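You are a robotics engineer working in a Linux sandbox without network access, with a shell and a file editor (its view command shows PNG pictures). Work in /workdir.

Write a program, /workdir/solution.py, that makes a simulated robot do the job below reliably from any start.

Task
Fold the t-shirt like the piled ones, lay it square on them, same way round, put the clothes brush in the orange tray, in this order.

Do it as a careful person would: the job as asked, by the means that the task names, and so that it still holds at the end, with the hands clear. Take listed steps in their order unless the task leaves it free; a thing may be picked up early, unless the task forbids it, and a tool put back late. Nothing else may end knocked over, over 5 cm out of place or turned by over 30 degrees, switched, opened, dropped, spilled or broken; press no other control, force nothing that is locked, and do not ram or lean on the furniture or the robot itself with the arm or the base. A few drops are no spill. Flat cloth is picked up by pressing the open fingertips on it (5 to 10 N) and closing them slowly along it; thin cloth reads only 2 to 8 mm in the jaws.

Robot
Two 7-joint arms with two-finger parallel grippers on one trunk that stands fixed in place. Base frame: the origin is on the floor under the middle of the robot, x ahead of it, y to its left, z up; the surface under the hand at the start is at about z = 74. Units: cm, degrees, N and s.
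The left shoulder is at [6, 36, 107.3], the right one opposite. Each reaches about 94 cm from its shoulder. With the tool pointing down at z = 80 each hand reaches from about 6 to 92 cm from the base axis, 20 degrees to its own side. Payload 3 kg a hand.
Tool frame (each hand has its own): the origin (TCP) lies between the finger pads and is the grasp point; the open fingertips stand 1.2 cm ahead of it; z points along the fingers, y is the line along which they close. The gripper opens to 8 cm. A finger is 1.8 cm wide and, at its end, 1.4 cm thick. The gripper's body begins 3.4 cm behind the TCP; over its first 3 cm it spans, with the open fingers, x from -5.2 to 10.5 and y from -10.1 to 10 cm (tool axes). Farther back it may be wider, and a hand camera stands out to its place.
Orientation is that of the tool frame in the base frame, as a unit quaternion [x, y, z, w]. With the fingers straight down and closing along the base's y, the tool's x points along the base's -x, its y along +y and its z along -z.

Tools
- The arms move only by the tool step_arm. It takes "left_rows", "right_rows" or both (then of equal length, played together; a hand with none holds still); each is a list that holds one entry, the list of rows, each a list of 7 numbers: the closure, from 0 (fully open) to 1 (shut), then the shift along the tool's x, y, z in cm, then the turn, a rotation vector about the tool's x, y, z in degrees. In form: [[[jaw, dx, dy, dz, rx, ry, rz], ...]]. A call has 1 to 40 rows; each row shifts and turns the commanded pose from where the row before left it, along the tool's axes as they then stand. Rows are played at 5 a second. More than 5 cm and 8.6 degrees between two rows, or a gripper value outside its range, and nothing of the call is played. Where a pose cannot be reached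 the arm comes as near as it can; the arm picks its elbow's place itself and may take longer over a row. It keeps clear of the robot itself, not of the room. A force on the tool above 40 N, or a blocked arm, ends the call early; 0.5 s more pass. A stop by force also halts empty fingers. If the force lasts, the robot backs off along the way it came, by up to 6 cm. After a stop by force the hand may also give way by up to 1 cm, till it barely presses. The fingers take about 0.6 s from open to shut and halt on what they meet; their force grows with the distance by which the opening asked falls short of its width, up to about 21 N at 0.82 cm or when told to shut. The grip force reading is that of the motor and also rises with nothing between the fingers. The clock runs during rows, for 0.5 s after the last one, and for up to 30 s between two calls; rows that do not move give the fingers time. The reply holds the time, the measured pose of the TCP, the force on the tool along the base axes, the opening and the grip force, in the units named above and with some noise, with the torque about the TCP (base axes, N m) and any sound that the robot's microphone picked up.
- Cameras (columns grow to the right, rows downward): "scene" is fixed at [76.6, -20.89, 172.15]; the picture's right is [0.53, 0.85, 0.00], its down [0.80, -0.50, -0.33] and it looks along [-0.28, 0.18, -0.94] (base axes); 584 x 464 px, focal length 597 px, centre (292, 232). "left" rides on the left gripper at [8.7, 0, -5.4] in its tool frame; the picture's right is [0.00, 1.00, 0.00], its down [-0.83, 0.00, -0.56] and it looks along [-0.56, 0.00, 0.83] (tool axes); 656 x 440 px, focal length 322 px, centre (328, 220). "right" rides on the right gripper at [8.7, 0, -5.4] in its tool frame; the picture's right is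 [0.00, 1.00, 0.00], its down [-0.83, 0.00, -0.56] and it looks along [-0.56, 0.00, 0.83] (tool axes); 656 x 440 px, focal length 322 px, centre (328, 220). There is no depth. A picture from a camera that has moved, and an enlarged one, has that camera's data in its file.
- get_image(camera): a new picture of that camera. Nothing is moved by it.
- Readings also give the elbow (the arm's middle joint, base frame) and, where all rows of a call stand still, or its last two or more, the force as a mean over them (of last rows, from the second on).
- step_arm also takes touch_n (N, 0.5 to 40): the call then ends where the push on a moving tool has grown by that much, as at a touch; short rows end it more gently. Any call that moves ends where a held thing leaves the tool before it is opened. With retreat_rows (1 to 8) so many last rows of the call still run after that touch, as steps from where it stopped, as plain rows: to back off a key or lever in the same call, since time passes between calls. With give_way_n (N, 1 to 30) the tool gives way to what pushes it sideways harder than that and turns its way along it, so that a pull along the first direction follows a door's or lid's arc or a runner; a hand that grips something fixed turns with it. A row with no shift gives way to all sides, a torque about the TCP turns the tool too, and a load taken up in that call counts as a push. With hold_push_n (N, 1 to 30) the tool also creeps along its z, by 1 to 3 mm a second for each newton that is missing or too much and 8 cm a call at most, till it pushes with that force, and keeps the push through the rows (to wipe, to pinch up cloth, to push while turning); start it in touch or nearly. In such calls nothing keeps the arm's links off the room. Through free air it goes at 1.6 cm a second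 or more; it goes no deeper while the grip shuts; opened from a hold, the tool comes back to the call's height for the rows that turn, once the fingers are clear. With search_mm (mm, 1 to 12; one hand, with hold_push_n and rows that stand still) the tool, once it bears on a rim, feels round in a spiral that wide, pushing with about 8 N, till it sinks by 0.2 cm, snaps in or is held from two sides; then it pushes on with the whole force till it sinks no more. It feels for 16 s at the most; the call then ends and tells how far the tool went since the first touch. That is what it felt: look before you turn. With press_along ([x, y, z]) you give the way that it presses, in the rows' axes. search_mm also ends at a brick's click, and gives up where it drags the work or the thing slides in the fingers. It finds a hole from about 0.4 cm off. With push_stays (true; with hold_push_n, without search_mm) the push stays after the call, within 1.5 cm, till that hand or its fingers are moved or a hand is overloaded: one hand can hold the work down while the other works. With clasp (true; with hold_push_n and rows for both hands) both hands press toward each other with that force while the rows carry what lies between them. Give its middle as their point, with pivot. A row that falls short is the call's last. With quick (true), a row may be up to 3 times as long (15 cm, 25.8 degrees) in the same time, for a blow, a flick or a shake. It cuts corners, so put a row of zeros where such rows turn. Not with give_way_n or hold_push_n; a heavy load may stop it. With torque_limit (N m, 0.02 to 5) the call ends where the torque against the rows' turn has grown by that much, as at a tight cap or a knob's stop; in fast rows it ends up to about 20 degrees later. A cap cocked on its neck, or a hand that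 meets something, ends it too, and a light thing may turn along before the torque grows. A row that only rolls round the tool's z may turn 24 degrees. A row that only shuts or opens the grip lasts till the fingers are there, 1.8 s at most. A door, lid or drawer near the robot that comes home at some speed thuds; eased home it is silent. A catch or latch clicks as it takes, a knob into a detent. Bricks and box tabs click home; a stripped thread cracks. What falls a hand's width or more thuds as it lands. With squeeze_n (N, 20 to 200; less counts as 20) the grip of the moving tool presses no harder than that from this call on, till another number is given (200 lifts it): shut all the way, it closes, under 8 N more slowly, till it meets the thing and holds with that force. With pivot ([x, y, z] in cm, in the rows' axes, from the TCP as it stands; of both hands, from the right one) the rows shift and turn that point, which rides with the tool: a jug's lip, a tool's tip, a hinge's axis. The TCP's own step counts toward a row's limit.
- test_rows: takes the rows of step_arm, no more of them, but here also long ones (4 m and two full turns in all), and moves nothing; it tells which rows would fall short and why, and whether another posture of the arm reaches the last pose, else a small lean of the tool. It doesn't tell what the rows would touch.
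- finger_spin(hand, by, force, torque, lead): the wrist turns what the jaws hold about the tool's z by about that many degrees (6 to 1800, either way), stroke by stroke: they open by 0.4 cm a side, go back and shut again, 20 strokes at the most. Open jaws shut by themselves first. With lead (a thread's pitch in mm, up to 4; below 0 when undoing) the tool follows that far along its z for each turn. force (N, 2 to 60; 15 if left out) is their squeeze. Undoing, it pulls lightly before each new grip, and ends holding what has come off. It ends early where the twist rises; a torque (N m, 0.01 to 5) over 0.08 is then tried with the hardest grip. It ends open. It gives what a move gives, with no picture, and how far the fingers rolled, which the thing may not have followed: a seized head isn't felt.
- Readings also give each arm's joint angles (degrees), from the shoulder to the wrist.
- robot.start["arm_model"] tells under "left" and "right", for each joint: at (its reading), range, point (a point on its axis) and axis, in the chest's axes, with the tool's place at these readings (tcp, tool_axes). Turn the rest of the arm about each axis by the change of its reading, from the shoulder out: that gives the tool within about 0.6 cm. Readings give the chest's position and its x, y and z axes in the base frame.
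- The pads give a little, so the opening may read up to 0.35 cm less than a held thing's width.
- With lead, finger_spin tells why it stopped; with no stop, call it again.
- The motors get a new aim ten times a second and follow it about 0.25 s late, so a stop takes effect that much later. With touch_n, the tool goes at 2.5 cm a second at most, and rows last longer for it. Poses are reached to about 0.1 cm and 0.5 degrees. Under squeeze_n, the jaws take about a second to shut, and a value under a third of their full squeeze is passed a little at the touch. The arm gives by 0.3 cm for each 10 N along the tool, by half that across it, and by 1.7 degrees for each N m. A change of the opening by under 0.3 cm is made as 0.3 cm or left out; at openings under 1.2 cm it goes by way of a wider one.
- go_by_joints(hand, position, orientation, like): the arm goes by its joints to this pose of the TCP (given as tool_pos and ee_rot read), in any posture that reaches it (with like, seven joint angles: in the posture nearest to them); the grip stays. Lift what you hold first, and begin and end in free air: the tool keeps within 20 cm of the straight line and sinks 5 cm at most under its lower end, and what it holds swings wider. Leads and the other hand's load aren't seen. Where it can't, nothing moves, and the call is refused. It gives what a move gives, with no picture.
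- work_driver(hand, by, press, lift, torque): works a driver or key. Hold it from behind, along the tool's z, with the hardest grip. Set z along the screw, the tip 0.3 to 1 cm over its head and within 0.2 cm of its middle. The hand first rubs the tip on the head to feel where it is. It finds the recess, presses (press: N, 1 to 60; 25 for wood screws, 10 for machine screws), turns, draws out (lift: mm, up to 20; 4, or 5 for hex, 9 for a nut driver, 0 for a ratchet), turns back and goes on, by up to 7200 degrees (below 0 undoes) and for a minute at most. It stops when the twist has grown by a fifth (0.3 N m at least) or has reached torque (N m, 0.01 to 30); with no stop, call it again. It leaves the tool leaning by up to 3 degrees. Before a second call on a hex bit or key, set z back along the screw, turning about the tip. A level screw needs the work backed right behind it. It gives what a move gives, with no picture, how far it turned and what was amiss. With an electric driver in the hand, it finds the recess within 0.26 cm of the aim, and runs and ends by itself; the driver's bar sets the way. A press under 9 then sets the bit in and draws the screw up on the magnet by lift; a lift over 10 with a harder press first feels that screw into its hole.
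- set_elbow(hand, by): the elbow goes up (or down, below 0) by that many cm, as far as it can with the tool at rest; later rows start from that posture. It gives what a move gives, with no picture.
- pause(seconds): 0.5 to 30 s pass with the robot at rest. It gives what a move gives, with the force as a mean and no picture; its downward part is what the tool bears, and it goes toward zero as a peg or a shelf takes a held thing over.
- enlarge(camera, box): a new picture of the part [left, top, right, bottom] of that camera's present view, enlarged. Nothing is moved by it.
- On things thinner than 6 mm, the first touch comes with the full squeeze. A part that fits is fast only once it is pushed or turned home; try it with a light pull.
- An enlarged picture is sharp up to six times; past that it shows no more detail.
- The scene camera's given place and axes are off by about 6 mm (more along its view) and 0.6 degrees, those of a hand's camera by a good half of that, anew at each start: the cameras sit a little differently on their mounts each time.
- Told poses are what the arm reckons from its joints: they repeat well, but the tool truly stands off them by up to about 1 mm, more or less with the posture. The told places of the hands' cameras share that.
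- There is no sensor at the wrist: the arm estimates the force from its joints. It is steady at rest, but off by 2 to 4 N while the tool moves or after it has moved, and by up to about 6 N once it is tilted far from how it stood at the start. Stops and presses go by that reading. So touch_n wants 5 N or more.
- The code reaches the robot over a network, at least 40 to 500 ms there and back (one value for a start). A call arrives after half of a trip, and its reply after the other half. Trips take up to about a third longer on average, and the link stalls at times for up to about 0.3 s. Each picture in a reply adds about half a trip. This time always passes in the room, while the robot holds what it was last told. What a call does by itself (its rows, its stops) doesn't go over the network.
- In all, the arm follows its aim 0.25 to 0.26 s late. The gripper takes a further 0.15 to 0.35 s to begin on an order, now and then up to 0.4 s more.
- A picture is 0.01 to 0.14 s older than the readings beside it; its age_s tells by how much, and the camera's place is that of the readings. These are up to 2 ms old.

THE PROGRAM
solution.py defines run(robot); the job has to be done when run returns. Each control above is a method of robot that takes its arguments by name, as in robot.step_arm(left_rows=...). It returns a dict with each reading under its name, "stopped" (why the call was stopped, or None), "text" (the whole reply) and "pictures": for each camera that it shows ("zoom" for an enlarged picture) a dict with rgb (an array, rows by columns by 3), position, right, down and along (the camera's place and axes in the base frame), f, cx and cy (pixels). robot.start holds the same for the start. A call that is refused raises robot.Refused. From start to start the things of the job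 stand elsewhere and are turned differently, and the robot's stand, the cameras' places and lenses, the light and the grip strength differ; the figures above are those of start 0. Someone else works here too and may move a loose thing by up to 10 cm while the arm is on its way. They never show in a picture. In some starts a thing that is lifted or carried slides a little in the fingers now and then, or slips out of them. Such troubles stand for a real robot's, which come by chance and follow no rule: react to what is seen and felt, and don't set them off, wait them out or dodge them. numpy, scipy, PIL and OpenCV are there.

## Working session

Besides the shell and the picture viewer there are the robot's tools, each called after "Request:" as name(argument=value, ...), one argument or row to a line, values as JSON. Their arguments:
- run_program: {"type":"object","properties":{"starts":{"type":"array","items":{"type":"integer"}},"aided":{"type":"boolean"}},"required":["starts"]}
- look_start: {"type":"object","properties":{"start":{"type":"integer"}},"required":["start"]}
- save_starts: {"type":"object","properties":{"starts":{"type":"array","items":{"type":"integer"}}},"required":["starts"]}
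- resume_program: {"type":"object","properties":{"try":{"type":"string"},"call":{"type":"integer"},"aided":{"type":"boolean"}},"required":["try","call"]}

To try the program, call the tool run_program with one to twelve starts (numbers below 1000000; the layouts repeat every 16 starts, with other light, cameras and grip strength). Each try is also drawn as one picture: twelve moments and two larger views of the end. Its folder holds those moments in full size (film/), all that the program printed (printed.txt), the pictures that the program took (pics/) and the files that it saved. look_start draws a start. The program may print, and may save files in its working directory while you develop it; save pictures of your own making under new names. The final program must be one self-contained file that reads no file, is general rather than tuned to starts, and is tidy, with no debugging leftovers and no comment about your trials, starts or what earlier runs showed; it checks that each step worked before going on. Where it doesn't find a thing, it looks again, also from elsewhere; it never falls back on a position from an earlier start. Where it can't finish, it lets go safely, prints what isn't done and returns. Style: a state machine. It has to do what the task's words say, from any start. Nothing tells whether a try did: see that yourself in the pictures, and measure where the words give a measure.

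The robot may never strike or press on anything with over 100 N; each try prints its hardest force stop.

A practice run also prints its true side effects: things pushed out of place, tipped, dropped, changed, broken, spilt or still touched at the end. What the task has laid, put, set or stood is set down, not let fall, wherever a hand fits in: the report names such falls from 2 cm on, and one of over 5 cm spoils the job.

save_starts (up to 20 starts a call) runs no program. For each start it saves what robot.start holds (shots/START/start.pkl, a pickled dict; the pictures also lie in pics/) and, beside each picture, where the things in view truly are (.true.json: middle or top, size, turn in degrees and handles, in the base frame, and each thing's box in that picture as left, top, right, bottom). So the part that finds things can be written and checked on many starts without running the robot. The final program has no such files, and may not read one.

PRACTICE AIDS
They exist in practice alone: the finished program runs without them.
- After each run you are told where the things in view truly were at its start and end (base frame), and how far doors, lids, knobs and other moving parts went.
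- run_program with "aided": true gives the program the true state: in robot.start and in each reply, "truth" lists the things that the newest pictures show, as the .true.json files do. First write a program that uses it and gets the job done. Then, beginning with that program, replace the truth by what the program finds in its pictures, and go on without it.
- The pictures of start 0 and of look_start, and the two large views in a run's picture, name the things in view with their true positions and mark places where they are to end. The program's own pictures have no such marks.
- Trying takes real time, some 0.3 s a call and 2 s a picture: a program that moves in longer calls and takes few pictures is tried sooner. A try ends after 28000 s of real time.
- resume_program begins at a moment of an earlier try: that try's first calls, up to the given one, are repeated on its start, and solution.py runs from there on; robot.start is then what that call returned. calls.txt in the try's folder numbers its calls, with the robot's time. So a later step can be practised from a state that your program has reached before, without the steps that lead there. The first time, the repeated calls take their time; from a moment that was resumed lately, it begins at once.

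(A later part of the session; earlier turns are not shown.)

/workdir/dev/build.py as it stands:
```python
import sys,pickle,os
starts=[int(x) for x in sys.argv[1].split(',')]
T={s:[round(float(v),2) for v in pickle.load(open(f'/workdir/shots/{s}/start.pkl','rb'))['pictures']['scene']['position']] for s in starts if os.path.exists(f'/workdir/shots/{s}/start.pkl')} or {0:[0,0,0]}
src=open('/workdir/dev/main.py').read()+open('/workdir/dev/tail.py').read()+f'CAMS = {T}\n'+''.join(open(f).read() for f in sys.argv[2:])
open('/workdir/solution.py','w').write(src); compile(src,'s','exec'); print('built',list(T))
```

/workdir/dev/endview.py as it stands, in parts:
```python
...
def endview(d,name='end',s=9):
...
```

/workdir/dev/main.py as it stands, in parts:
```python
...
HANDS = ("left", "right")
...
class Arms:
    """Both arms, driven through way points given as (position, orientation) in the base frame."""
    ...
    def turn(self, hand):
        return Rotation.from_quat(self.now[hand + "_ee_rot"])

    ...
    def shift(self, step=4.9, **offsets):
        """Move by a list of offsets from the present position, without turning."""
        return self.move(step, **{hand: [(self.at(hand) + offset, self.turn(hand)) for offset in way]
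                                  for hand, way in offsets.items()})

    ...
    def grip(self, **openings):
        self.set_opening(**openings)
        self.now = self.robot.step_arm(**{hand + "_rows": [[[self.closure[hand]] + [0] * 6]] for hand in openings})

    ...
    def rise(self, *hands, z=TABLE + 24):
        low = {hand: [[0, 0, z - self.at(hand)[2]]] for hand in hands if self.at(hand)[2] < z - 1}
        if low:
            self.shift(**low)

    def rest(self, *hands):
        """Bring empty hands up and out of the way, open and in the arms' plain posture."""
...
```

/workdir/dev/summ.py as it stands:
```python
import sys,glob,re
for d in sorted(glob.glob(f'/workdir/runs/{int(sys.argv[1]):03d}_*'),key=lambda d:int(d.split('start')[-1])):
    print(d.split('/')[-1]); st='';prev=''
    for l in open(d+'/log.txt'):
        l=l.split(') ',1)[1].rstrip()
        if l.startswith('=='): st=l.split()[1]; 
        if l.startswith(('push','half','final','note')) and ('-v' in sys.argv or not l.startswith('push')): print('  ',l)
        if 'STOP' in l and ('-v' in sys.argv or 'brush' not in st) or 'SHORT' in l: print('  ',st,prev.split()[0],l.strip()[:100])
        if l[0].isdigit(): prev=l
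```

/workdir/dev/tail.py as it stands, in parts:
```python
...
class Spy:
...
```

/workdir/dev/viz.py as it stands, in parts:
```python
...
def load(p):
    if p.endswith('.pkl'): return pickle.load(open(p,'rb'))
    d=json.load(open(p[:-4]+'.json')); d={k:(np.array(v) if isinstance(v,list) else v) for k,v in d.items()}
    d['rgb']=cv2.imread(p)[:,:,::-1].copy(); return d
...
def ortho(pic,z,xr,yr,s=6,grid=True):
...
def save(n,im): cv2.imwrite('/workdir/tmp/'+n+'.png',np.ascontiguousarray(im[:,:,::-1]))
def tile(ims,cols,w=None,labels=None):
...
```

Request:
run_program(
  starts=[0,1,2,4,6,7,8,9,10,13,14,15],
  aided=true,
)

```text
start 0: the program ran to its end; ended at 318 s after 158 calls; force stops 1, the hardest at 40 N; side effects: none; picture: runs/057_start0/film.png
truly, at the start (base frame, cm): purple t-shirt middle [63.6, -33.6, 75.1], its own corners (two of the hem, then the upper outer ends) [[61.9, -19.8, 77.4], [93.6, -29.3, 74.2], [54.4, -3.1, 74.1], [64.2, -67.0, 74.1]], the middle of its top edge [42.0, -39.3, 74.2], 53% lying open; clothes brush middle [58.6, 3.2, 75.8], turned 172.0 degrees; crew tray top [77.0, 10.0, 74.4], turned -90.0 degrees; orange tray middle [77.0, 10.0, 75.7], turned -90.0 degrees
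truly, at the end (base frame, cm): purple t-shirt middle [57.3, -84.1, 80.9], its own corners (two of the hem, then the upper outer ends) [[70.6, -77.3, 80.0], [68.7, -82.3, 80.0], [60.1, -82.6, 80.0], [64.9, -83.3, 81.1]], the middle of its top edge [75.5, -80.7, 80.0], 30% lying open; clothes brush middle [77.9, 10.5, 76.2], turned 90.0 degrees; crew tray top [77.7, 10.1, 74.4], turned -90.0 degrees
hems [6.2 5.5]
edge 4.5
check 1.1 [ 0.2 -0.1]
Trouble in return_pile: a pose was out of reach
Not done: put the pile back

start 1: the program ran to its end; ended at 286 s after 140 calls; force stops 1, the hardest at 40 N; side effects: none; picture: runs/057_start1/film.png
truly, at the start (base frame, cm): purple t-shirt middle [48.0, -17.5, 75.1], its own corners (two of the hem, then the upper outer ends) [[46.2, -3.7, 77.4], [77.9, -13.1, 74.2], [38.7, 12.9, 74.1], [48.8, -50.9, 74.1]], the middle of its top edge [26.4, -23.4, 74.2], 53% lying open; clothes brush middle [41.1, 28.7, 75.8], turned 164.0 degrees; crew tray top [62.0, 25.0, 74.4], turned -90.0 degrees; orange tray middle [62.0, 25.0, 75.7], turned -90.0 degrees
truly, at the end (base frame, cm): purple t-shirt middle [47.9, -72.7, 81.2], its own corners (two of the hem, then the upper outer ends) [[58.0, -67.9, 80.6], [57.3, -70.8, 80.0], [52.9, -74.1, 80.0], [56.0, -74.0, 81.4]], the middle of its top edge [66.1, -66.3, 80.0], 29% lying open; clothes brush middle [62.2, 25.5, 76.2], turned 90.0 degrees; crew tray top [62.1, 25.1, 74.4], turned -90.0 degrees; orange tray middle [62.1, 25.1, 75.7], turned -90.0 degrees; folded purple t-shirt middle [50.6, -71.7, 78.9], turned -77.0 degrees; folded purple t-shirt middle [50.6, -71.1, 76.9], turned -76.0 degrees; folded purple t-shirt middle [50.2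, -71.8, 75.0], turned -79.0 degrees
hems [4.8 5.3]
edge 4.6
check 1.7 [1.  1.1]
The job is done.

start 2: the program ran to its end; ended at 306 s after 155 calls; force stops 0; side effects: none; picture: runs/057_start2/film.png
truly, at the start (base frame, cm): purple t-shirt middle [61.8, -19.4, 75.1], its own corners (two of the hem, then the upper outer ends) [[60.0, -5.6, 77.4], [91.7, -15.1, 74.2], [52.6, 11.1, 74.1], [62.4, -52.8, 74.1]], the middle of its top edge [40.2, -25.2, 74.2], 53% lying open; clothes brush middle [63.0, 28.0, 75.8], turned -25.0 degrees; crew tray top [77.0, 25.0, 74.4], turned -90.0 degrees
truly, at the end (base frame, cm): purple t-shirt middle [54.5, -71.7, 81.3], its own corners (two of the hem, then the upper outer ends) [[67.3, -66.0, 80.0], [63.6, -68.2, 80.0], [58.8, -71.1, 80.0], [63.5, -70.8, 80.2]], the middle of its top edge [73.5, -71.5, 80.0], 28% lying open; clothes brush middle [76.1, 25.3, 76.2], turned -91.0 degrees; crew tray top [76.6, 25.1, 74.4], turned -90.0 degrees; folded purple t-shirt middle [58.2, -72.1, 78.9], turned -88.0 degrees; folded purple t-shirt middle [58.3, -71.5, 76.9], turned -87.0 degrees; orange tray middle [76.6, 25.1, 75.7], turned -90.0 degrees
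hems [6.6 4.9]
edge 5.5
check 2.4 [0.1 0. ]
The job is done.

start 4: the program ran to its end; ended at 304 s after 146 calls; force stops 1, the hardest at 40 N; side effects: none; picture: runs/057_start4/film.png
truly, at the start (base frame, cm): purple t-shirt middle [55.3, -23.1, 75.1], its own corners (two of the hem, then the upper outer ends) [[53.7, -9.2, 77.4], [85.3, -19.0, 74.2], [46.4, 7.5, 74.1], [55.7, -56.5, 74.1]], the middle of its top edge [33.6, -28.7, 74.2], 53% lying open; clothes brush middle [48.0, 19.1, 75.8], turned 22.0 degrees; crew tray top [72.0, 20.0, 74.4], turned -90.0 degrees; orange tray middle [72.0, 20.0, 75.7], turned -90.0 degrees
truly, at the end (base frame, cm): purple t-shirt middle [51.8, -76.7, 81.1], its own corners (two of the hem, then the upper outer ends) [[64.6, -70.6, 80.0], [62.7, -75.3, 80.3], [54.3, -74.7, 80.0], [60.8, -76.2, 81.2]], the middle of its top edge [70.8, -77.2, 80.0], 29% lying open; clothes brush middle [72.4, 19.9, 76.2], turned 90.0 degrees; crew tray top [72.3, 20.1, 74.4], turned -90.0 degrees; orange tray middle [72.3, 20.1, 75.7], turned -90.0 degrees
hems [7.  6.4]
edge 5.2
check 1.3 [ 0.2 -0.8]
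The job is done.

start 6: the program ran to its end; ended at 342 s after 170 calls; force stops 3, the hardest at 40 N; side effects: none; picture: runs/057_start6/film.png
truly, at the start (base frame, cm): purple t-shirt middle [56.8, -29.4, 75.1], its own corners (two of the hem, then the upper outer ends) [[55.0, -15.6, 77.4], [86.7, -25.1, 74.2], [47.6, 1.1, 74.1], [57.4, -62.8, 74.1]], the middle of its top edge [35.2, -35.2, 74.2], 53% lying open; clothes brush middle [46.6, 9.2, 75.8], turned -176.0 degrees; crew tray top [72.0, 15.0, 74.4], turned -90.0 degrees; orange tray middle [72.0, 15.0, 75.7], turned -90.0 degrees
truly, at the end (base frame, cm): purple t-shirt middle [52.9, -78.6, 81.3], its own corners (two of the hem, then the upper outer ends) [[65.7, -73.7, 80.0], [62.6, -76.5, 80.8], [57.4, -78.6, 80.0], [60.2, -79.8, 81.3]], the middle of its top edge [71.9, -77.3, 80.0], 29% lying open; clothes brush middle [72.3, 15.0, 76.2], turned -90.0 degrees; crew tray top [72.3, 14.9, 74.4], turned -90.0 degrees
hems [6.3 6.4]
edge 4.6
check 1.5 [ 1.1 -1.1]
The job is done.

start 7: the program ran to its end; ended at 304 s after 158 calls; force stops 2, the hardest at 40 N; side effects: none; picture: runs/057_start7/film.png
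truly, at the start (base frame, cm): purple t-shirt middle [61.8, -24.4, 75.1], its own corners (two of the hem, then the upper outer ends) [[60.1, -10.6, 77.4], [91.7, -20.1, 74.2], [52.6, 6.1, 74.1], [62.4, -57.8, 74.1]], the middle of its top edge [40.2, -30.2, 74.2], 53% lying open; clothes brush middle [60.7, 17.6, 75.8], turned -176.0 degrees; crew tray top [77.0, 20.0, 74.4], turned -90.0 degrees; orange tray middle [77.0, 20.0, 75.7], turned -90.0 degrees
truly, at the end (base frame, cm): purple t-shirt middle [60.9, -73.8, 81.2], its own corners (two of the hem, then the upper outer ends) [[75.1, -69.4, 80.6], [72.0, -74.3, 80.0], [64.4, -75.7, 80.0], [67.9, -78.1, 82.4]], the middle of its top edge [79.1, -76.8, 80.0], 28% lying open; clothes brush middle [78.1, 20.3, 76.2], turned -90.0 degrees; crew tray top [77.7, 19.9, 74.4], turned -90.0 degrees
hems [8.3 7.3]
edge 4.6
check 1.1 [ 0.7 -0.3]
The job is done.

start 8: the program ran to its end; ended at 259 s after 139 calls; force stops 2, the hardest at 40 N; side effects: none; picture: runs/057_start8/film.png
truly, at the start (base frame, cm): purple t-shirt middle [55.5, -27.8, 75.1], its own corners (two of the hem, then the upper outer ends) [[53.8, -14.0, 77.4], [85.5, -23.6, 74.2], [46.4, 2.7, 74.1], [56.0, -61.2, 74.1]], the middle of its top edge [33.9, -33.5, 74.2], 53% lying open; clothes brush middle [41.2, 13.8, 75.8], turned -49.0 degrees; crew tray top [72.0, 15.0, 74.4], turned -90.0 degrees; orange tray middle [72.0, 15.0, 75.7], turned -90.0 degrees
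truly, at the end (base frame, cm): purple t-shirt middle [56.2, -82.2, 81.3], its own corners (two of the hem, then the upper outer ends) [[66.4, -78.7, 80.8], [66.2, -78.6, 80.0], [62.3, -82.4, 80.0], [63.2, -84.9, 81.3]], the middle of its top edge [74.6, -80.5, 80.0], 27% lying open; clothes brush middle [71.2, 14.1, 76.2], turned -90.0 degrees; crew tray top [71.7, 14.9, 74.4], turned -90.0 degrees
hems [6.7 8.2]
edge 4.5
check 0.9 [ 1.6 -0.9]
The job is done.

start 9: the program ran to its end; ended at 333 s after 150 calls; force stops 2, the hardest at 40 N; side effects: none; picture: runs/057_start9/film.png
truly, at the start (base frame, cm): purple t-shirt middle [56.8, -19.4, 75.1], its own corners (two of the hem, then the upper outer ends) [[55.0, -5.6, 77.4], [86.7, -15.1, 74.2], [47.6, 11.1, 74.1], [57.4, -52.8, 74.1]], the middle of its top edge [35.2, -25.2, 74.2], 53% lying open; clothes brush middle [55.2, 24.8, 75.8], turned 75.0 degrees; crew tray top [72.0, 25.0, 74.4], turned -90.0 degrees; orange tray middle [72.0, 25.0, 75.7], turned -90.0 degrees
truly, at the end (base frame, cm): purple t-shirt middle [55.5, -73.5, 81.1], its own corners (two of the hem, then the upper outer ends) [[65.5, -67.7, 80.7], [66.8, -72.9, 81.2], [60.2, -72.5, 80.0], [64.1, -74.3, 82.3]], the middle of its top edge [74.2, -67.7, 80.0], 29% lying open; clothes brush middle [73.2, 25.2, 76.2], turned 90.0 degrees; crew tray top [72.7, 24.9, 74.4], turned -90.0 degrees; orange tray middle [72.7, 24.9, 75.7], turned -90.0 degrees; folded purple t-shirt middle [59.2, -71.6, 78.9], turned -78.0 degrees; folded purple t-shirt middle [59.2, -71.0, 76.9], turned -77.0 degrees
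hems [5.8 5.8]
edge 4.4
edge 0.1
check 1.7 [0.3 0.6]
The job is done.

start 10: the program ran to its end; ended at 274 s after 137 calls; force stops 0; side effects: none; picture: runs/057_start10/film.png
truly, at the start (base frame, cm): purple t-shirt middle [51.8, -14.4, 75.1], its own corners (two of the hem, then the upper outer ends) [[50.1, -0.6, 77.4], [81.7, -10.1, 74.2], [42.6, 16.1, 74.1], [52.4, -47.8, 74.1]], the middle of its top edge [30.2, -20.2, 74.2], 53% lying open; clothes brush middle [53.4, 28.4, 75.8], turned 71.0 degrees; crew tray top [67.0, 30.0, 74.4], turned -90.0 degrees; orange tray middle [67.0, 30.0, 75.7], turned -90.0 degrees
truly, at the end (base frame, cm): purple t-shirt middle [50.7, -67.7, 81.3], its own corners (two of the hem, then the upper outer ends) [[63.3, -62.5, 80.0], [59.4, -65.8, 80.8], [55.3, -66.4, 80.0], [57.9, -70.4, 82.7]], the middle of its top edge [69.3, -68.7, 80.0], 26% lying open; clothes brush middle [67.2, 30.3, 76.2], turned 90.0 degrees; crew tray top [67.3, 30.0, 74.4], turned -90.0 degrees; orange tray middle [67.3, 30.0, 75.7], turned -90.0 degrees; folded purple t-shirt middle [53.8, -66.3, 78.9], turned -92.0 degrees; folded purple t-shirt middle [53.9, -65.7, 76.9], turned -91.0 degrees; folded purple t-shirt middle [53.4, -66.3, 75.0], turned -93.0 degrees
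hems [6.9 5.4]
edge 4.7
check 0.1 [ 0.9 -2.3]
The job is done.

start 13: the program ran to its end; ended at 352 s after 166 calls; force stops 4, the hardest at 40 N; side effects: none; picture: runs/057_start13/film.png
truly, at the start (base frame, cm): purple t-shirt middle [46.8, -14.4, 75.1], its own corners (two of the hem, then the upper outer ends) [[45.1, -0.6, 77.4], [76.7, -10.1, 74.2], [37.6, 16.1, 74.1], [47.4, -47.8, 74.1]], the middle of its top edge [25.2, -20.2, 74.2], 53% lying open; clothes brush middle [28.9, 25.3, 75.8], turned -168.0 degrees; crew tray top [62.0, 30.0, 74.4], turned -90.0 degrees; orange tray middle [62.0, 30.0, 75.7], turned -90.0 degrees
truly, at the end (base frame, cm): purple t-shirt middle [40.9, -68.8, 81.3], its own corners (two of the hem, then the upper outer ends) [[52.8, -68.5, 80.1], [51.6, -70.2, 80.0], [46.6, -72.1, 80.0], [47.8, -71.0, 82.3]], the middle of its top edge [59.8, -71.5, 80.0], 27% lying open; clothes brush middle [62.2, 30.0, 76.2], turned -90.0 degrees; crew tray top [62.2, 29.9, 74.4], turned -90.0 degrees; orange tray middle [62.2, 29.9, 75.7], turned -90.0 degrees; folded purple t-shirt middle [43.4, -68.6, 78.9], turned -105.0 degrees; folded purple t-shirt middle [43.6, -68.0, 76.9], turned -104.0 degrees; folded purple t-shirt middle [43.2, -68.2, 75.0], turned -105.0 degrees
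hems [7.4 6.6]
edge 4.6
check 0.7 [ 1.7 -1. ]
The job is done.

start 14: the program ran to its end; ended at 297 s after 155 calls; force stops 0; side effects: none; picture: runs/057_start14/film.png
truly, at the start (base frame, cm): purple t-shirt middle [61.8, -24.4, 75.1], its own corners (two of the hem, then the upper outer ends) [[60.0, -10.6, 77.4], [91.7, -20.1, 74.2], [52.6, 6.1, 74.1], [62.4, -57.8, 74.1]], the middle of its top edge [40.2, -30.2, 74.2], 53% lying open; clothes brush middle [47.9, 17.1, 75.8], turned -75.0 degrees; crew tray top [77.0, 20.0, 74.4], turned -90.0 degrees; orange tray middle [77.0, 20.0, 75.7], turned -90.0 degrees
truly, at the end (base frame, cm): purple t-shirt middle [51.0, -73.8, 81.2], its own corners (two of the hem, then the upper outer ends) [[65.1, -70.2, 80.0], [58.8, -72.9, 80.0], [55.7, -73.4, 80.0], [59.1, -78.3, 82.3]], the middle of its top edge [70.7, -72.6, 80.0], 28% lying open; clothes brush middle [76.6, 20.1, 76.2], turned -90.0 degrees; crew tray top [76.8, 20.0, 74.4], turned -90.0 degrees; folded purple t-shirt middle [56.7, -73.4, 78.9], turned -92.0 degrees
hems [7.  5.2]
edge 5.2
check 2.4 [-1.2  0.2]
The job is done.

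start 15: the program ran to its end; ended at 340 s after 156 calls; force stops 1, the hardest at 40 N; side effects: none; picture: runs/057_start15/film.png
truly, at the start (base frame, cm): purple t-shirt middle [62.5, -27.8, 75.1], its own corners (two of the hem, then the upper outer ends) [[60.8, -14.0, 77.4], [92.5, -23.6, 74.2], [53.4, 2.7, 74.3], [63.0, -61.2, 74.1]], the middle of its top edge [40.9, -33.5, 74.2], 53% lying open; clothes brush middle [56.6, 5.9, 75.8], turned -3.0 degrees; crew tray top [77.0, 15.0, 74.4], turned -90.0 degrees; orange tray middle [77.0, 15.0, 75.7], turned -90.0 degrees
truly, at the end (base frame, cm): purple t-shirt middle [57.9, -76.3, 81.8], its own corners (two of the hem, then the upper outer ends) [[69.1, -72.4, 80.5], [64.3, -75.2, 81.5], [63.8, -77.6, 80.0], [67.6, -76.1, 80.8]], the middle of its top edge [68.7, -82.6, 82.4], 20% lying open; clothes brush middle [77.2, 15.6, 76.2], turned -90.0 degrees; crew tray top [77.2, 15.1, 74.4], turned -90.0 degrees
hems [8. 8.]
edge 4.9
check 1.6 [ 1.3 -5.1]
Not done: fold the t-shirt neatly and lay it square on the pile
```

```bash
cd /workdir/dev; python3 tab.py 57; python3 summ.py 57; python3 endview.py 57 4 end
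```

```text
057_0   L 36.3 hem 4.7/7.9 dr 1.6 | print 0.2/-0.1 tilt -2.7 neck 15.7/-0.6 mid -2.7 top 85.2 | le 14.7/15.4 ri 15.1/15.3 fo 18.8/19.2 co 17.2
057_1   L 36.8 hem 6.1/6.2 dr 1.8 | print 1.0/1.1 tilt 1.2 neck 15.9/2.0 mid -3.2 top 84.3 | le 14.3/14.9 ri 14.6/16.0 fo 18.4/18.9 co 18.1
057_2   L 36.4 hem 5.2/8.3 dr 1.6 | print 0.1/0.1 tilt 0.3 neck 15.2/-0.2 mid -3.7 top 84.5 | le 14.8/15.1 ri 13.0/13.3 fo 19.6/21.0 co 16.8
057_4   L 36.5 hem 5.5/6.2 dr 1.7 | print 0.3/-0.8 tilt -1.9 neck 15.4/-1.7 mid -3.5 top 84.2 | le 15.2/15.8 ri 13.7/14.0 fo 18.7/19.5 co 17.4
057_6   L 36.4 hem 6.3/7.0 dr 1.7 | print 1.1/-1.0 tilt 0.9 neck 15.3/-0.2 mid -3.6 top 84.8 | le 13.9/14.4 ri 14.6/15.0 fo 19.4/20.2 co 17.5
057_7   L 36.6 hem 5.9/6.7 dr 1.7 | print 0.6/-0.2 tilt -3.3 neck 15.7/-0.2 mid -2.6 top 83.6 | le 14.0/14.5 ri 13.1/13.4 fo 19.0/19.9 co 17.5
057_8   L 37.0 hem 7.5/8.3 dr 1.6 | print 1.6/-0.9 tilt -0.1 neck 16.2/-0.0 mid -2.2 top 84.5 | le 13.1/14.0 ri 13.2/15.3 fo 17.6/18.8 co 18.0
057_9   L 37.2 hem 8.6/6.8 dr 1.7 | print 0.2/0.6 tilt 0.1 neck 15.3/0.5 mid -4.2 top 84.2 | le 14.1/14.5 ri 15.1/15.3 fo 19.9/20.4 co 17.2
057_10  L 36.6 hem 5.9/7.2 dr 1.6 | print 0.9/-2.3 tilt -0.7 neck 15.6/-1.4 mid -3.0 top 84.0 | le 12.9/13.5 ri 14.1/14.5 fo 18.3/18.7 co 17.4
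057_13  L 36.7 hem 7.3/8.0 dr 1.7 | print 1.6/-1.0 tilt 6.3 neck 16.0/1.3 mid -2.9 top 84.3 | le 13.5/14.3 ri 13.2/13.4 fo 18.5/19.4 co 18.5
057_14  L 36.8 hem 5.5/7.7 dr 1.8 | print -1.3/0.2 tilt 0.4 neck 14.3/0.9 mid -5.4 top 84.4 | le 13.6/14.3 ri 13.4/14.1 fo 20.5/21.4 co 16.7
057_15  L 36.8 hem 7.0/6.8 dr 1.8 | print 1.4/-5.1 tilt 3.8 neck 8.8/-6.8 mid -1.6 top 87.1 | le 13.3/15.9 ri 12.7/13.2 fo 17.2/17.4 co 17.3
057_start0
   fetch_pile 54 STOP stopped in row 4 (right hand): the force on the tool changed by as much as was asked; the comma
   fetch_pile 56 SHORT right hand out of reach, approached as far as the arm can: row 2 (row 2: the arm is stretched;
   fetch_pile 57 SHORT right hand out of reach, approached as far as the arm can: row 4 (row 4: the arm is stretched;
   fetch_pile 62 STOP stopped in row 4 (right hand): the force on the tool changed by as much as was asked; the comma
   fetch_pile 64 SHORT right hand out of reach, approached as far as the arm can: row 3 (row 3: the arm is stretched;
   fetch_pile 65 SHORT right hand out of reach, approached as far as the arm can: row 3 (row 3: the arm is stretched;
   half 36.3 pile [55.2, -34.9] -1.3
   return_pile 118 STOP stopped in row 15 (right hand): the force on the tool passed its limit at 40 N (the readings ar
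   return_pile 126 SHORT right hand out of reach, approached as far as the arm can: row 28 (row 28: joint 7 at its end 
   return_pile 127 SHORT right hand out of reach, approached as far as the arm can: row 2 (row 2: joint 7 at its end (1
   return_pile 128 SHORT right hand out of reach, approached as far as the arm can: row 1 (row 1: joint 7 at its end (1
   final [59.1, -82.6] 10.9 home [56.3, -85.3] 8.1
057_start1
   half 36.8 pile [45.3, -35.3] -0.2
   lay_on_pile 73 SHORT left hand out of reach, approached as far as the arm can: row 3 (row 3: the arm would meet the
   lay_on_pile 74 SHORT left hand out of reach, approached as far as the arm can: row 1 (row 1: the arm would meet the
   return_pile 104 STOP stopped in row 14 (right hand): the force on the tool passed its limit at 40 N (the readings ar
   final [50.4, -71.2] 14.0 home [48.9, -72.2] 12.0
057_start2
   half 36.4 pile [53.6, -34.6] -2.3
   final [57.2, -70.8] 1.4 home [58.9, -72.5] 1.7
057_start4
   half 36.5 pile [54.4, -34.7] -0.1
   return_pile 110 STOP stopped in row 10 (right hand): the force on the tool passed its limit at 40 N (the readings ar
   final [55.0, -76.2] 2.5 home [54.6, -76.8] 1.5
057_start6
   half 36.4 pile [54.3, -35.2] -1.4
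   return_pile 124 STOP stopped in row 9 (right hand): the force on the tool passed its limit at 40 N (the readings are
   return_pile 125 STOP stopped in row 21 (right hand): the force on the tool passed its limit at 40 N (the readings ar
   return_pile 136 STOP stopped in row 1 (right hand): the force on the tool passed its limit at 40 N (the readings are
   final [55.7, -77.8] 3.8 home [56.7, -78.3] 2.0
057_start7
   half 36.6 pile [53.1, -33.6] -3.7
   return_pile 121 STOP stopped in row 10 (right hand): the force on the tool passed its limit at 40 N (the readings ar
   return_pile 122 STOP stopped in row 8 (right hand): the force on the tool passed its limit at 40 N (the readings are
   final [62.9, -74.1] -6.9 home [64.6, -75.5] -5.3
057_start8
   half 37.0 pile [56.0, -34.7] 0.1
   return_pile 102 STOP stopped in row 23 (right hand): the force on the tool passed its limit at 40 N (the readings ar
   return_pile 103 STOP stopped in row 16 (right hand): the force on the tool passed its limit at 40 N (the readings ar
   final [58.1, -82.0] 4.3 home [56.5, -82.4] 3.1
057_start9
   grip_side 69 STOP stopped in row 3 (right hand): the force on the tool passed its limit at 40 N (the readings are
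   grip_side 70 STOP stopped in row 1 (left hand): the force on the tool changed by as much as was asked; the comman
   half 37.2 pile [55.0, -35.3] 0.4
   return_pile 114 STOP stopped in row 3 (right hand): the force on the tool passed its limit at 40 N (the readings are
   final [58.1, -71.5] 14.6 home [58.3, -72.1] 11.7
057_start10
   half 36.6 pile [54.4, -35.8] -0.3
   final [53.0, -67.2] 0.3 home [52.4, -66.5] -2.6
057_start13
   half 36.7 pile [48.5, -35.5] -0.3
   return_pile 119 STOP stopped in row 28 (right hand): the force on the tool passed its limit at 40 N (the readings ar
   return_pile 120 STOP stopped in row 3 (right hand): the force on the tool passed its limit at 40 N (the readings are
   return_pile 121 STOP stopped in row 4 (right hand): the force on the tool passed its limit at 40 N (the readings are
   return_pile 122 STOP stopped in row 4 (right hand): the force on the tool passed its limit at 40 N (the readings are
   final [43.8, -68.8] -11.2 home [43.2, -68.5] -14.8
057_start14
   half 36.8 pile [53.4, -34.3] -1.9
   final [55.4, -72.8] 0.4 home [57.1, -74.2] -5.2
057_start15
   half 36.8 pile [54.0, -34.1] -0.8
   return_pile 111 STOP stopped in row 31 (right hand): the force on the tool passed its limit at 40 N (the readings ar
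   final [60.1, -75.4] 2.0 home [59.9, -77.4] 2.7
```

View /workdir/tmp/a.png

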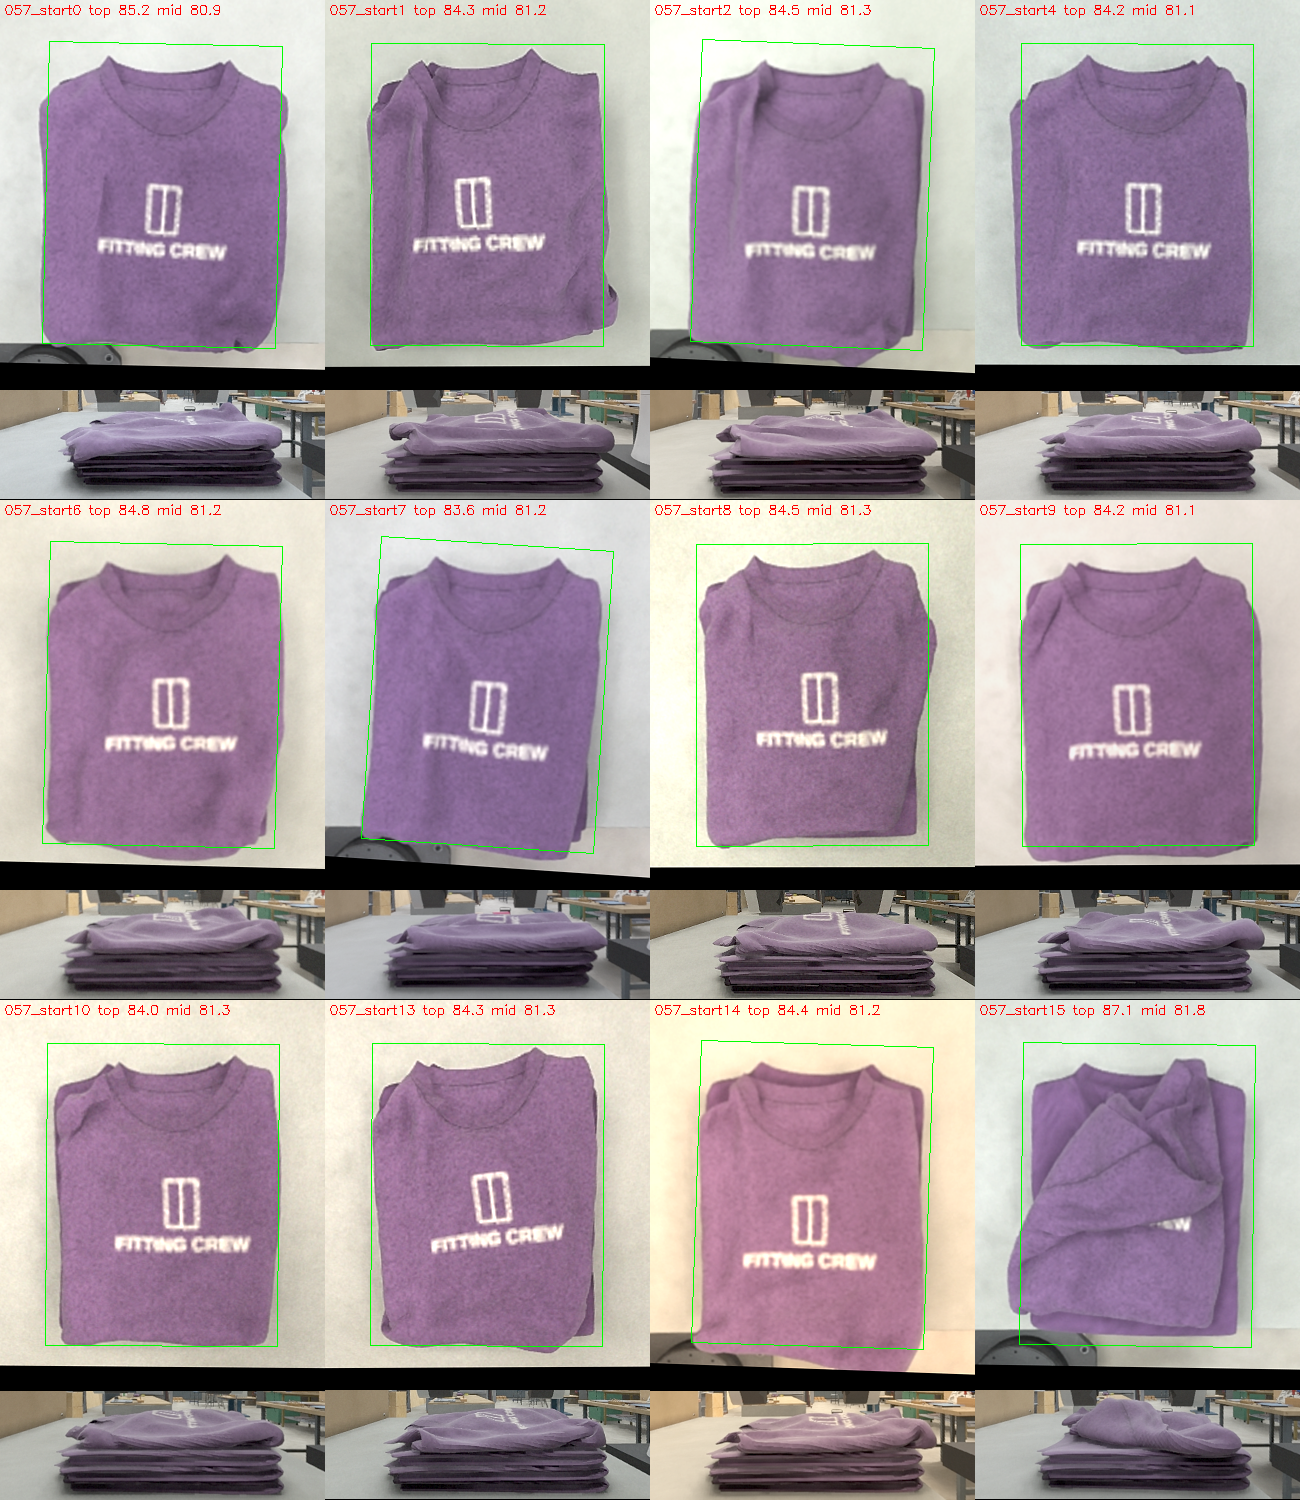

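```bash
cd /workdir/dev; python3 - <<'E'
from viz import *
import endview as E
d='/workdir/runs/057_start15'
g=load(sorted(glob.glob(d+'/snap_*grip_side_left.pkl'))[-1])
ims=[ortho(g,75,(22,82),(-28,42),6), E.endview(d,'laid',9)]
d='/workdir/runs/057_start14'
g=load(sorted(glob.glob(d+'/snap_*grip_side_left.pkl'))[-1])
ims+=[ortho(g,75,(22,82),(-28,42),6), E.endview(d,'laid',9)]
save('a',tile(ims,4))
E
sed -n '/== grip_side/,/== pat_flat/p' ../runs/057_start15/log.txt | cut -c1-200; sed -n '/== grip_side/,/== pat_flat/p' ../runs/057_start9/log.txt | cut -c1-200; ls ../runs/057_start15/film
```

```text
(715) == grip_side after call 71
(716) 72 step 150.8 l:[56.2,3.4,118.2] F=-1.2 w=7.99 j=[16,19,18,76,4,100,33] r:[46.0,-40.0,106.0] F=0.8 w=7.96 j=[-6,-25,0,146,0,59,-6]
(726) 75 step 159.6 l:[70.6,-3.4,87.9] F=1.9 w=5.99 j=[14,56,26,66,-21,66,-206] r:[42.4,-3.8,88.0] F=0.5 w=7.96 j=[4,10,36,142,-14,28,105]
(731) 76 step 161.3 l:[70.9,-3.5,77.4] F=-0.3 w=5.99 j=[16,66,24,63,-23,57,-207] r:[42.7,-3.8,77.3] F=0.3 w=7.96 j=[26,26,11,139,-22,14,112]
(751) 77 step 163.2 l:[70.8,-3.6,75.6] F=7.9 w=5.99 j=[17,68,23,62,-24,56,-206] r:[42.6,-3.8,75.4] F=6.7 w=7.96 j=[34,29,5,138,-14,11,106]
(828) 78 step 166.0 l:[70.7,-3.7,75.6] F=7.2 w=0.5 j=[16,68,24,62,-23,56,-206] r:[44.0,-2.7,75.5] F=7.7 w=0.5 j=[36,30,3,136,-8,12,100]
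(828) == lay_on_pile after call 78
(828) half 36.8 pile [54.0, -34.1] -0.8
(958) 79 step 171.6 l:[56.9,16.7,132.7] F=-0.9 w=0.43 j=[-2,1,22,80,3,98,-135] r:[57.0,-11.1,132.7] F=0.5 w=0.5 j=[40,6,-17,74,5,99,-8]
(973) 80 paus 172.9 l:[56.9,16.8,132.7] F=0.0 w=0.43 j=[-3,0,22,80,4,98,-135] r:[57.1,-11.1,132.7] F=0.2 w=0.5 j=[40,6,-17,74,6,99,-8]
(1075) 81 step 179.2 l:[39.4,-44.4,106.2] F=1.7 w=0.43 j=[49,48,26,72,5,17,-12] r:[67.0,-45.6,106.4] F=0.0 w=0.49 j=[16,15,-24,101,-4,68,-127]
(1158) 82 step 183.0 l:[36.7,-21.9,83.5] F=2.1 w=0.45 j=[21,45,41,123,3,-12,-29] r:[65.3,-23.4,83.3] F=1.6 w=0.5 j=[38,42,-20,98,-23,65,-85]
(1214) 83 step 185.4 l:[37.1,-21.8,83.5] F=3.0 w=3.53 j=[20,46,41,123,3,-13,-29] r:[65.2,-23.4,83.3] F=1.3 w=3.49 j=[38,42,-20,98,-23,65,-86]
(1260) 84 step 188.1 l:[36.2,-18.1,93.8] F=1.7 w=3.53 j=[2,30,58,134,2,-4,-24] r:[65.9,-19.5,93.9] F=0.4 w=3.49 j=[40,35,-19,92,-24,78,-88]
(1278) 85 step 189.3 l:[36.2,-18.1,98.0] F=2.6 w=3.53 j=[-6,26,66,134,3,1,-23] r:[65.9,-19.4,98.1] F=0.9 w=3.49 j=[41,32,-19,90,-24,82,-89]
(1318) 86 go_b 192.2 l:[46.0,36.0,106.0] F=0.6 w=3.53 j=[0,-25,0,146,0,59,0] r:[65.9,-19.4,98.0] F=0.1 w=3.49 j=[41,32,-19,90,-24,82,-89]
(1368) 87 go_b 195.2 l:[46.0,36.0,106.0] F=0.6 w=3.53 j=[0,-25,0,146,0,59,0] r:[46.0,-40.0,106.1] F=1.2 w=3.49 j=[-6,-25,0,146,0,59,-6]
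(1368) == pat_flat after call 87
(828) == grip_side after call 62
(830) 63 step 136.3 l:[50.4,3.4,117.8] F=-0.8 w=8.01 j=[15,10,19,89,8,98,34] r:[46.0,-40.0,106.0] F=0.9 w=8.01 j=[-6,-25,0,146,0,59,-6]
(842) 66 step 145.4 l:[63.7,-2.4,88.0] F=-0.4 w=6.01 j=[10,43,29,90,-21,54,-201] r:[36.0,-2.8,88.0] F=-0.1 w=8.01 j=[3,4,44,150,-8,25,106]
(847) 67 step 147.0 l:[63.9,-2.2,77.5] F=-1.6 w=6.01 j=[12,54,25,88,-25,46,-200] r:[36.0,-2.9,77.5] F=0.6 w=8.01 j=[33,22,10,146,-25,10,119]
(874) 68 step 148.8 l:[63.9,-2.4,75.5] F=5.8 w=6.01 j=[13,56,24,86,-25,45,-199] r:[36.0,-3.0,75.6] F=2.0 w=8.01 j=[41,25,4,146,-16,7,112]
(910) 69 step 150.1 l:[63.9,-2.4,75.6] F=1.7 w=4.07 j=[13,56,25,86,-25,46,-199] r:[35.9,-3.0,75.5] F=5.3 w=7.04 j=[41,25,4,146,-16,7,113]
(910)    STOP stopped in row 3 (right hand): the force on the tool passed its limit at 40 N (the readings are from after the
(967) 70 step 152.2 l:[63.6,-2.5,75.6] F=3.2 w=0.92 j=[13,56,25,86,-25,46,-199] r:[36.2,-2.9,75.7] F=2.4 w=0.66 j=[41,25,3,145,-16,7,113]
(967)    STOP stopped in row 1 (left hand): the force on the tool changed by as much as was asked; the commanded pose now li
(1018) 71 step 154.9 l:[63.5,-2.6,75.7] F=-1.0 w=6.01 j=[13,56,25,87,-25,46,-199] r:[36.4,-2.9,75.7] F=1.7 w=6.01 j=[42,25,3,145,-16,7,113]
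(1036) 72 step 156.7 l:[63.8,-2.4,97.8] F=-1.7 w=6.01 j=[7,36,34,87,-18,65,-202] r:[36.2,-2.9,97.8] F=0.0 w=6.01 j=[41,-10,7,146,1,42,100]
(1042) 73 go_b 162.5 l:[46.0,36.0,106.0] F=-1.7 w=6.01 j=[-1,-25,1,146,0,59,0] r:[36.2,-2.9,97.8] F=0.3 w=6.01 j=[41,-10,7,146,1,42,100]
(1045) 74 go_b 166.0 l:[46.0,36.0,106.0] F=-1.3 w=6.01 j=[-1,-25,1,146,0,59,0] r:[46.0,-40.0,106.0] F=-0.9 w=6.01 j=[-5,-25,0,146,0,59,-6]
(1045) == grip_side after call 74
(1048) 75 step 168.6 l:[50.5,3.5,117.9] F=-2.3 w=8.01 j=[14,10,20,89,8,98,34] r:[46.0,-40.0,105.9] F=0.8 w=6.01 j=[-5,-25,0,146,0,59,-6]
(1060) 78 step 177.7 l:[62.9,-1.9,88.0] F=-0.8 w=6.01 j=[9,41,29,93,-20,52,-198] r:[35.5,-3.4,88.2] F=0.6 w=8.01 j=[4,2,44,151,-4,24,101]
(1065) 79 step 179.3 l:[62.9,-1.9,77.5] F=-1.0 w=6.01 j=[12,52,25,91,-24,45,-196] r:[35.4,-3.4,77.4] F=1.6 w=8.01 j=[30,22,12,147,-28,9,119]
(1085) 80 step 181.1 l:[62.9,-1.8,75.5] F=8.0 w=5.98 j=[12,54,24,90,-25,43,-196] r:[35.3,-3.4,75.5] F=6.6 w=8.01 j=[40,25,4,147,-20,6,113]
(1141) 81 step 184.4 l:[62.8,-2.1,75.6] F=10.0 w=0.79 j=[13,54,24,90,-25,43,-196] r:[36.7,-2.4,75.6] F=7.3 w=0.64 j=[47,26,0,145,-4,6,100]
(1141) == lay_on_pile after call 81
(1141) half 37.2 pile [55.0, -35.3] 0.4
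(1228) 82 step 190.0 l:[57.0,16.6,132.5] F=-2.6 w=0.75 j=[-4,1,24,80,3,98,-135] r:[57.1,-10.5,132.6] F=0.4 w=0.51 j=[51,7,-29,73,7,100,-9]
(1240) 83 paus 191.4 l:[57.0,16.6,132.5] F=-2.7 w=0.75 j=[-4,1,24,80,3,98,-135] r:[57.1,-10.5,132.6] F=0.4 w=0.51 j=[51,7,-29,73,7,100,-9]
(1344) 84 step 197.6 l:[40.3,-45.8,106.3] F=-1.4 w=0.77 j=[50,52,26,65,2,20,-9] r:[67.7,-46.6,106.5] F=0.6 w=0.48 j=[26,18,-37,99,0,68,-132]
(1419) 85 step 201.5 l:[37.2,-23.5,83.4] F=-1.1 w=0.68 j=[25,46,37,120,0,-12,-23] r:[65.3,-24.5,83.3] F=0.5 w=0.48 j=[49,45,-33,100,-14,61,-92]
(1461) 86 step 203.9 l:[37.5,-23.4,83.5] F=-1.1 w=3.54 j=[25,45,36,120,0,-12,-23] r:[65.2,-24.6,83.2] F=0.3 w=3.48 j=[48,45,-33,100,-14,61,-92]
(1484) 87 step 206.3 l:[36.7,-19.8,93.9] F=-0.5 w=3.54 j=[7,31,53,130,-1,-3,-19] r:[65.9,-20.5,93.9] F=-1.0 w=3.48 j=[53,38,-35,94,-16,74,-94]
(1485) 88 step 207.5 l:[36.6,-19.8,98.0] F=-2.0 w=3.54 j=[0,27,60,130,0,2,-18] r:[65.9,-20.5,98.0] F=0.2 w=3.48 j=[53,34,-35,93,-17,77,-95]
(1488) 89 go_b 210.3 l:[45.9,36.0,106.0] F=-1.3 w=3.54 j=[0,-25,0,146,0,59,0] r:[65.9,-20.5,98.0] F=-0.3 w=3.48 j=[53,34,-35,93,-17,77,-95]
(1491) 90 go_b 213.4 l:[46.0,36.0,106.0] F=-0.8 w=3.54 j=[0,-25,0,146,0,59,0] r:[46.0,-40.0,106.0] F=1.1 w=3.48 j=[-5,-25,0,146,0,59,-6]
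(1491) == pat_flat after call 90
00_0s.png
01_19s.png
02_41s.png
03_57s.png
04_80s.png
05_102s.png
06_136s.png
07_160s.png
08_195s.png
09_231s.png
10_297s.png
11_340s.png
```

View /workdir/tmp/a.png

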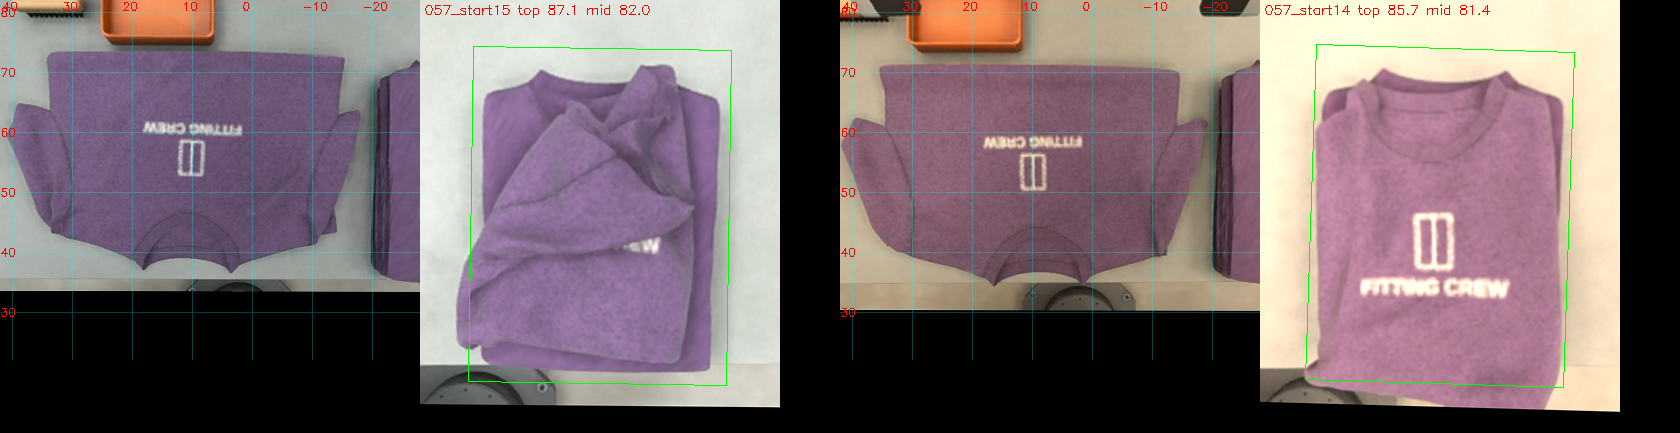

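```bash
cd /workdir; cat > dev/v.py <<'E'
def run(robot):
    arms = Arms(Spy(robot)); S = arms.robot
    arms.closure = dict.fromkeys(HANDS, 1.0)
    def shot(n):
        S.state = n
        for c in ("right", "scene"): S.get_image(camera=c)
    shot("a")
    arms.grip(left=3.5, right=3.5); shot("b")
    back = {hand: arms.turn(hand).apply([0, 0, -6]) for hand in HANDS}
    arms.shift(1.5, **{hand: [back[hand]] for hand in HANDS}); shot("c")
    arms.shift(1.5, **{hand: [[0, 0, 6]] for hand in HANDS}); shot("d")
    arms.rise(*HANDS); shot("e")
    arms.rest(*HANDS); shot("f")
E
python3 dev/build.py 15 dev/v.py; python3 - <<'E'
import cv2
im=cv2.imread('/workdir/runs/057_start15/film/08_195s.png'); cv2.imwrite('/workdir/tmp/a.png',im)
E
```

```text
built [15]
```

Request:
resume_program(
  try="057_start15",
  call=82,
  aided=true,
)

```text
start 15: the program ran to its end; ended at 202 s after 18 calls; force stops 0; side effects: crew pile was pushed out of place; picture: runs/058_start15/film.png
truly, at the start (base frame, cm): purple t-shirt middle [62.5, -27.8, 75.1], its own corners (two of the hem, then the upper outer ends) [[60.8, -14.0, 77.4], [92.5, -23.6, 74.2], [53.4, 2.7, 74.3], [63.0, -61.2, 74.1]], the middle of its top edge [40.9, -33.5, 74.2], 53% lying open; clothes brush middle [56.6, 5.9, 75.8], turned -3.0 degrees; crew tray top [77.0, 15.0, 74.4], turned -90.0 degrees; orange tray middle [77.0, 15.0, 75.7], turned -90.0 degrees
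truly, at the end (base frame, cm): purple t-shirt middle [52.1, -33.4, 81.5], its own corners (two of the hem, then the upper outer ends) [[61.7, -30.8, 80.9], [58.8, -33.2, 81.8], [58.0, -35.6, 80.0], [59.6, -36.2, 82.2]], the middle of its top edge [70.9, -32.1, 80.0], 28% lying open; clothes brush middle [81.0, 32.9, 75.8], turned -90.0 degrees; crew tray top [80.0, 15.0, 74.4], turned -90.0 degrees; folded purple t-shirt middle [53.6, -34.5, 78.9], turned -92.0 degrees
```

```bash
cd /workdir/dev; python3 - <<'E'
from viz import *
d='/workdir/runs/058_start15'
ims=[];lab=[]
for n in 'abcdef':
    ims.append(load(glob.glob(d+f'/snap_*_{n}_right.pkl')[0])['rgb']); lab.append(n)
for n in 'abcdef':
    p=load(glob.glob(d+f'/snap_*_{n}_scene.pkl')[0]); ims.append(ortho(p,82,(30,80),(-65,10),8,False)); lab.append(n)
save('a',tile(ims,3,480,lab))
E
```

```text
(no output)
```

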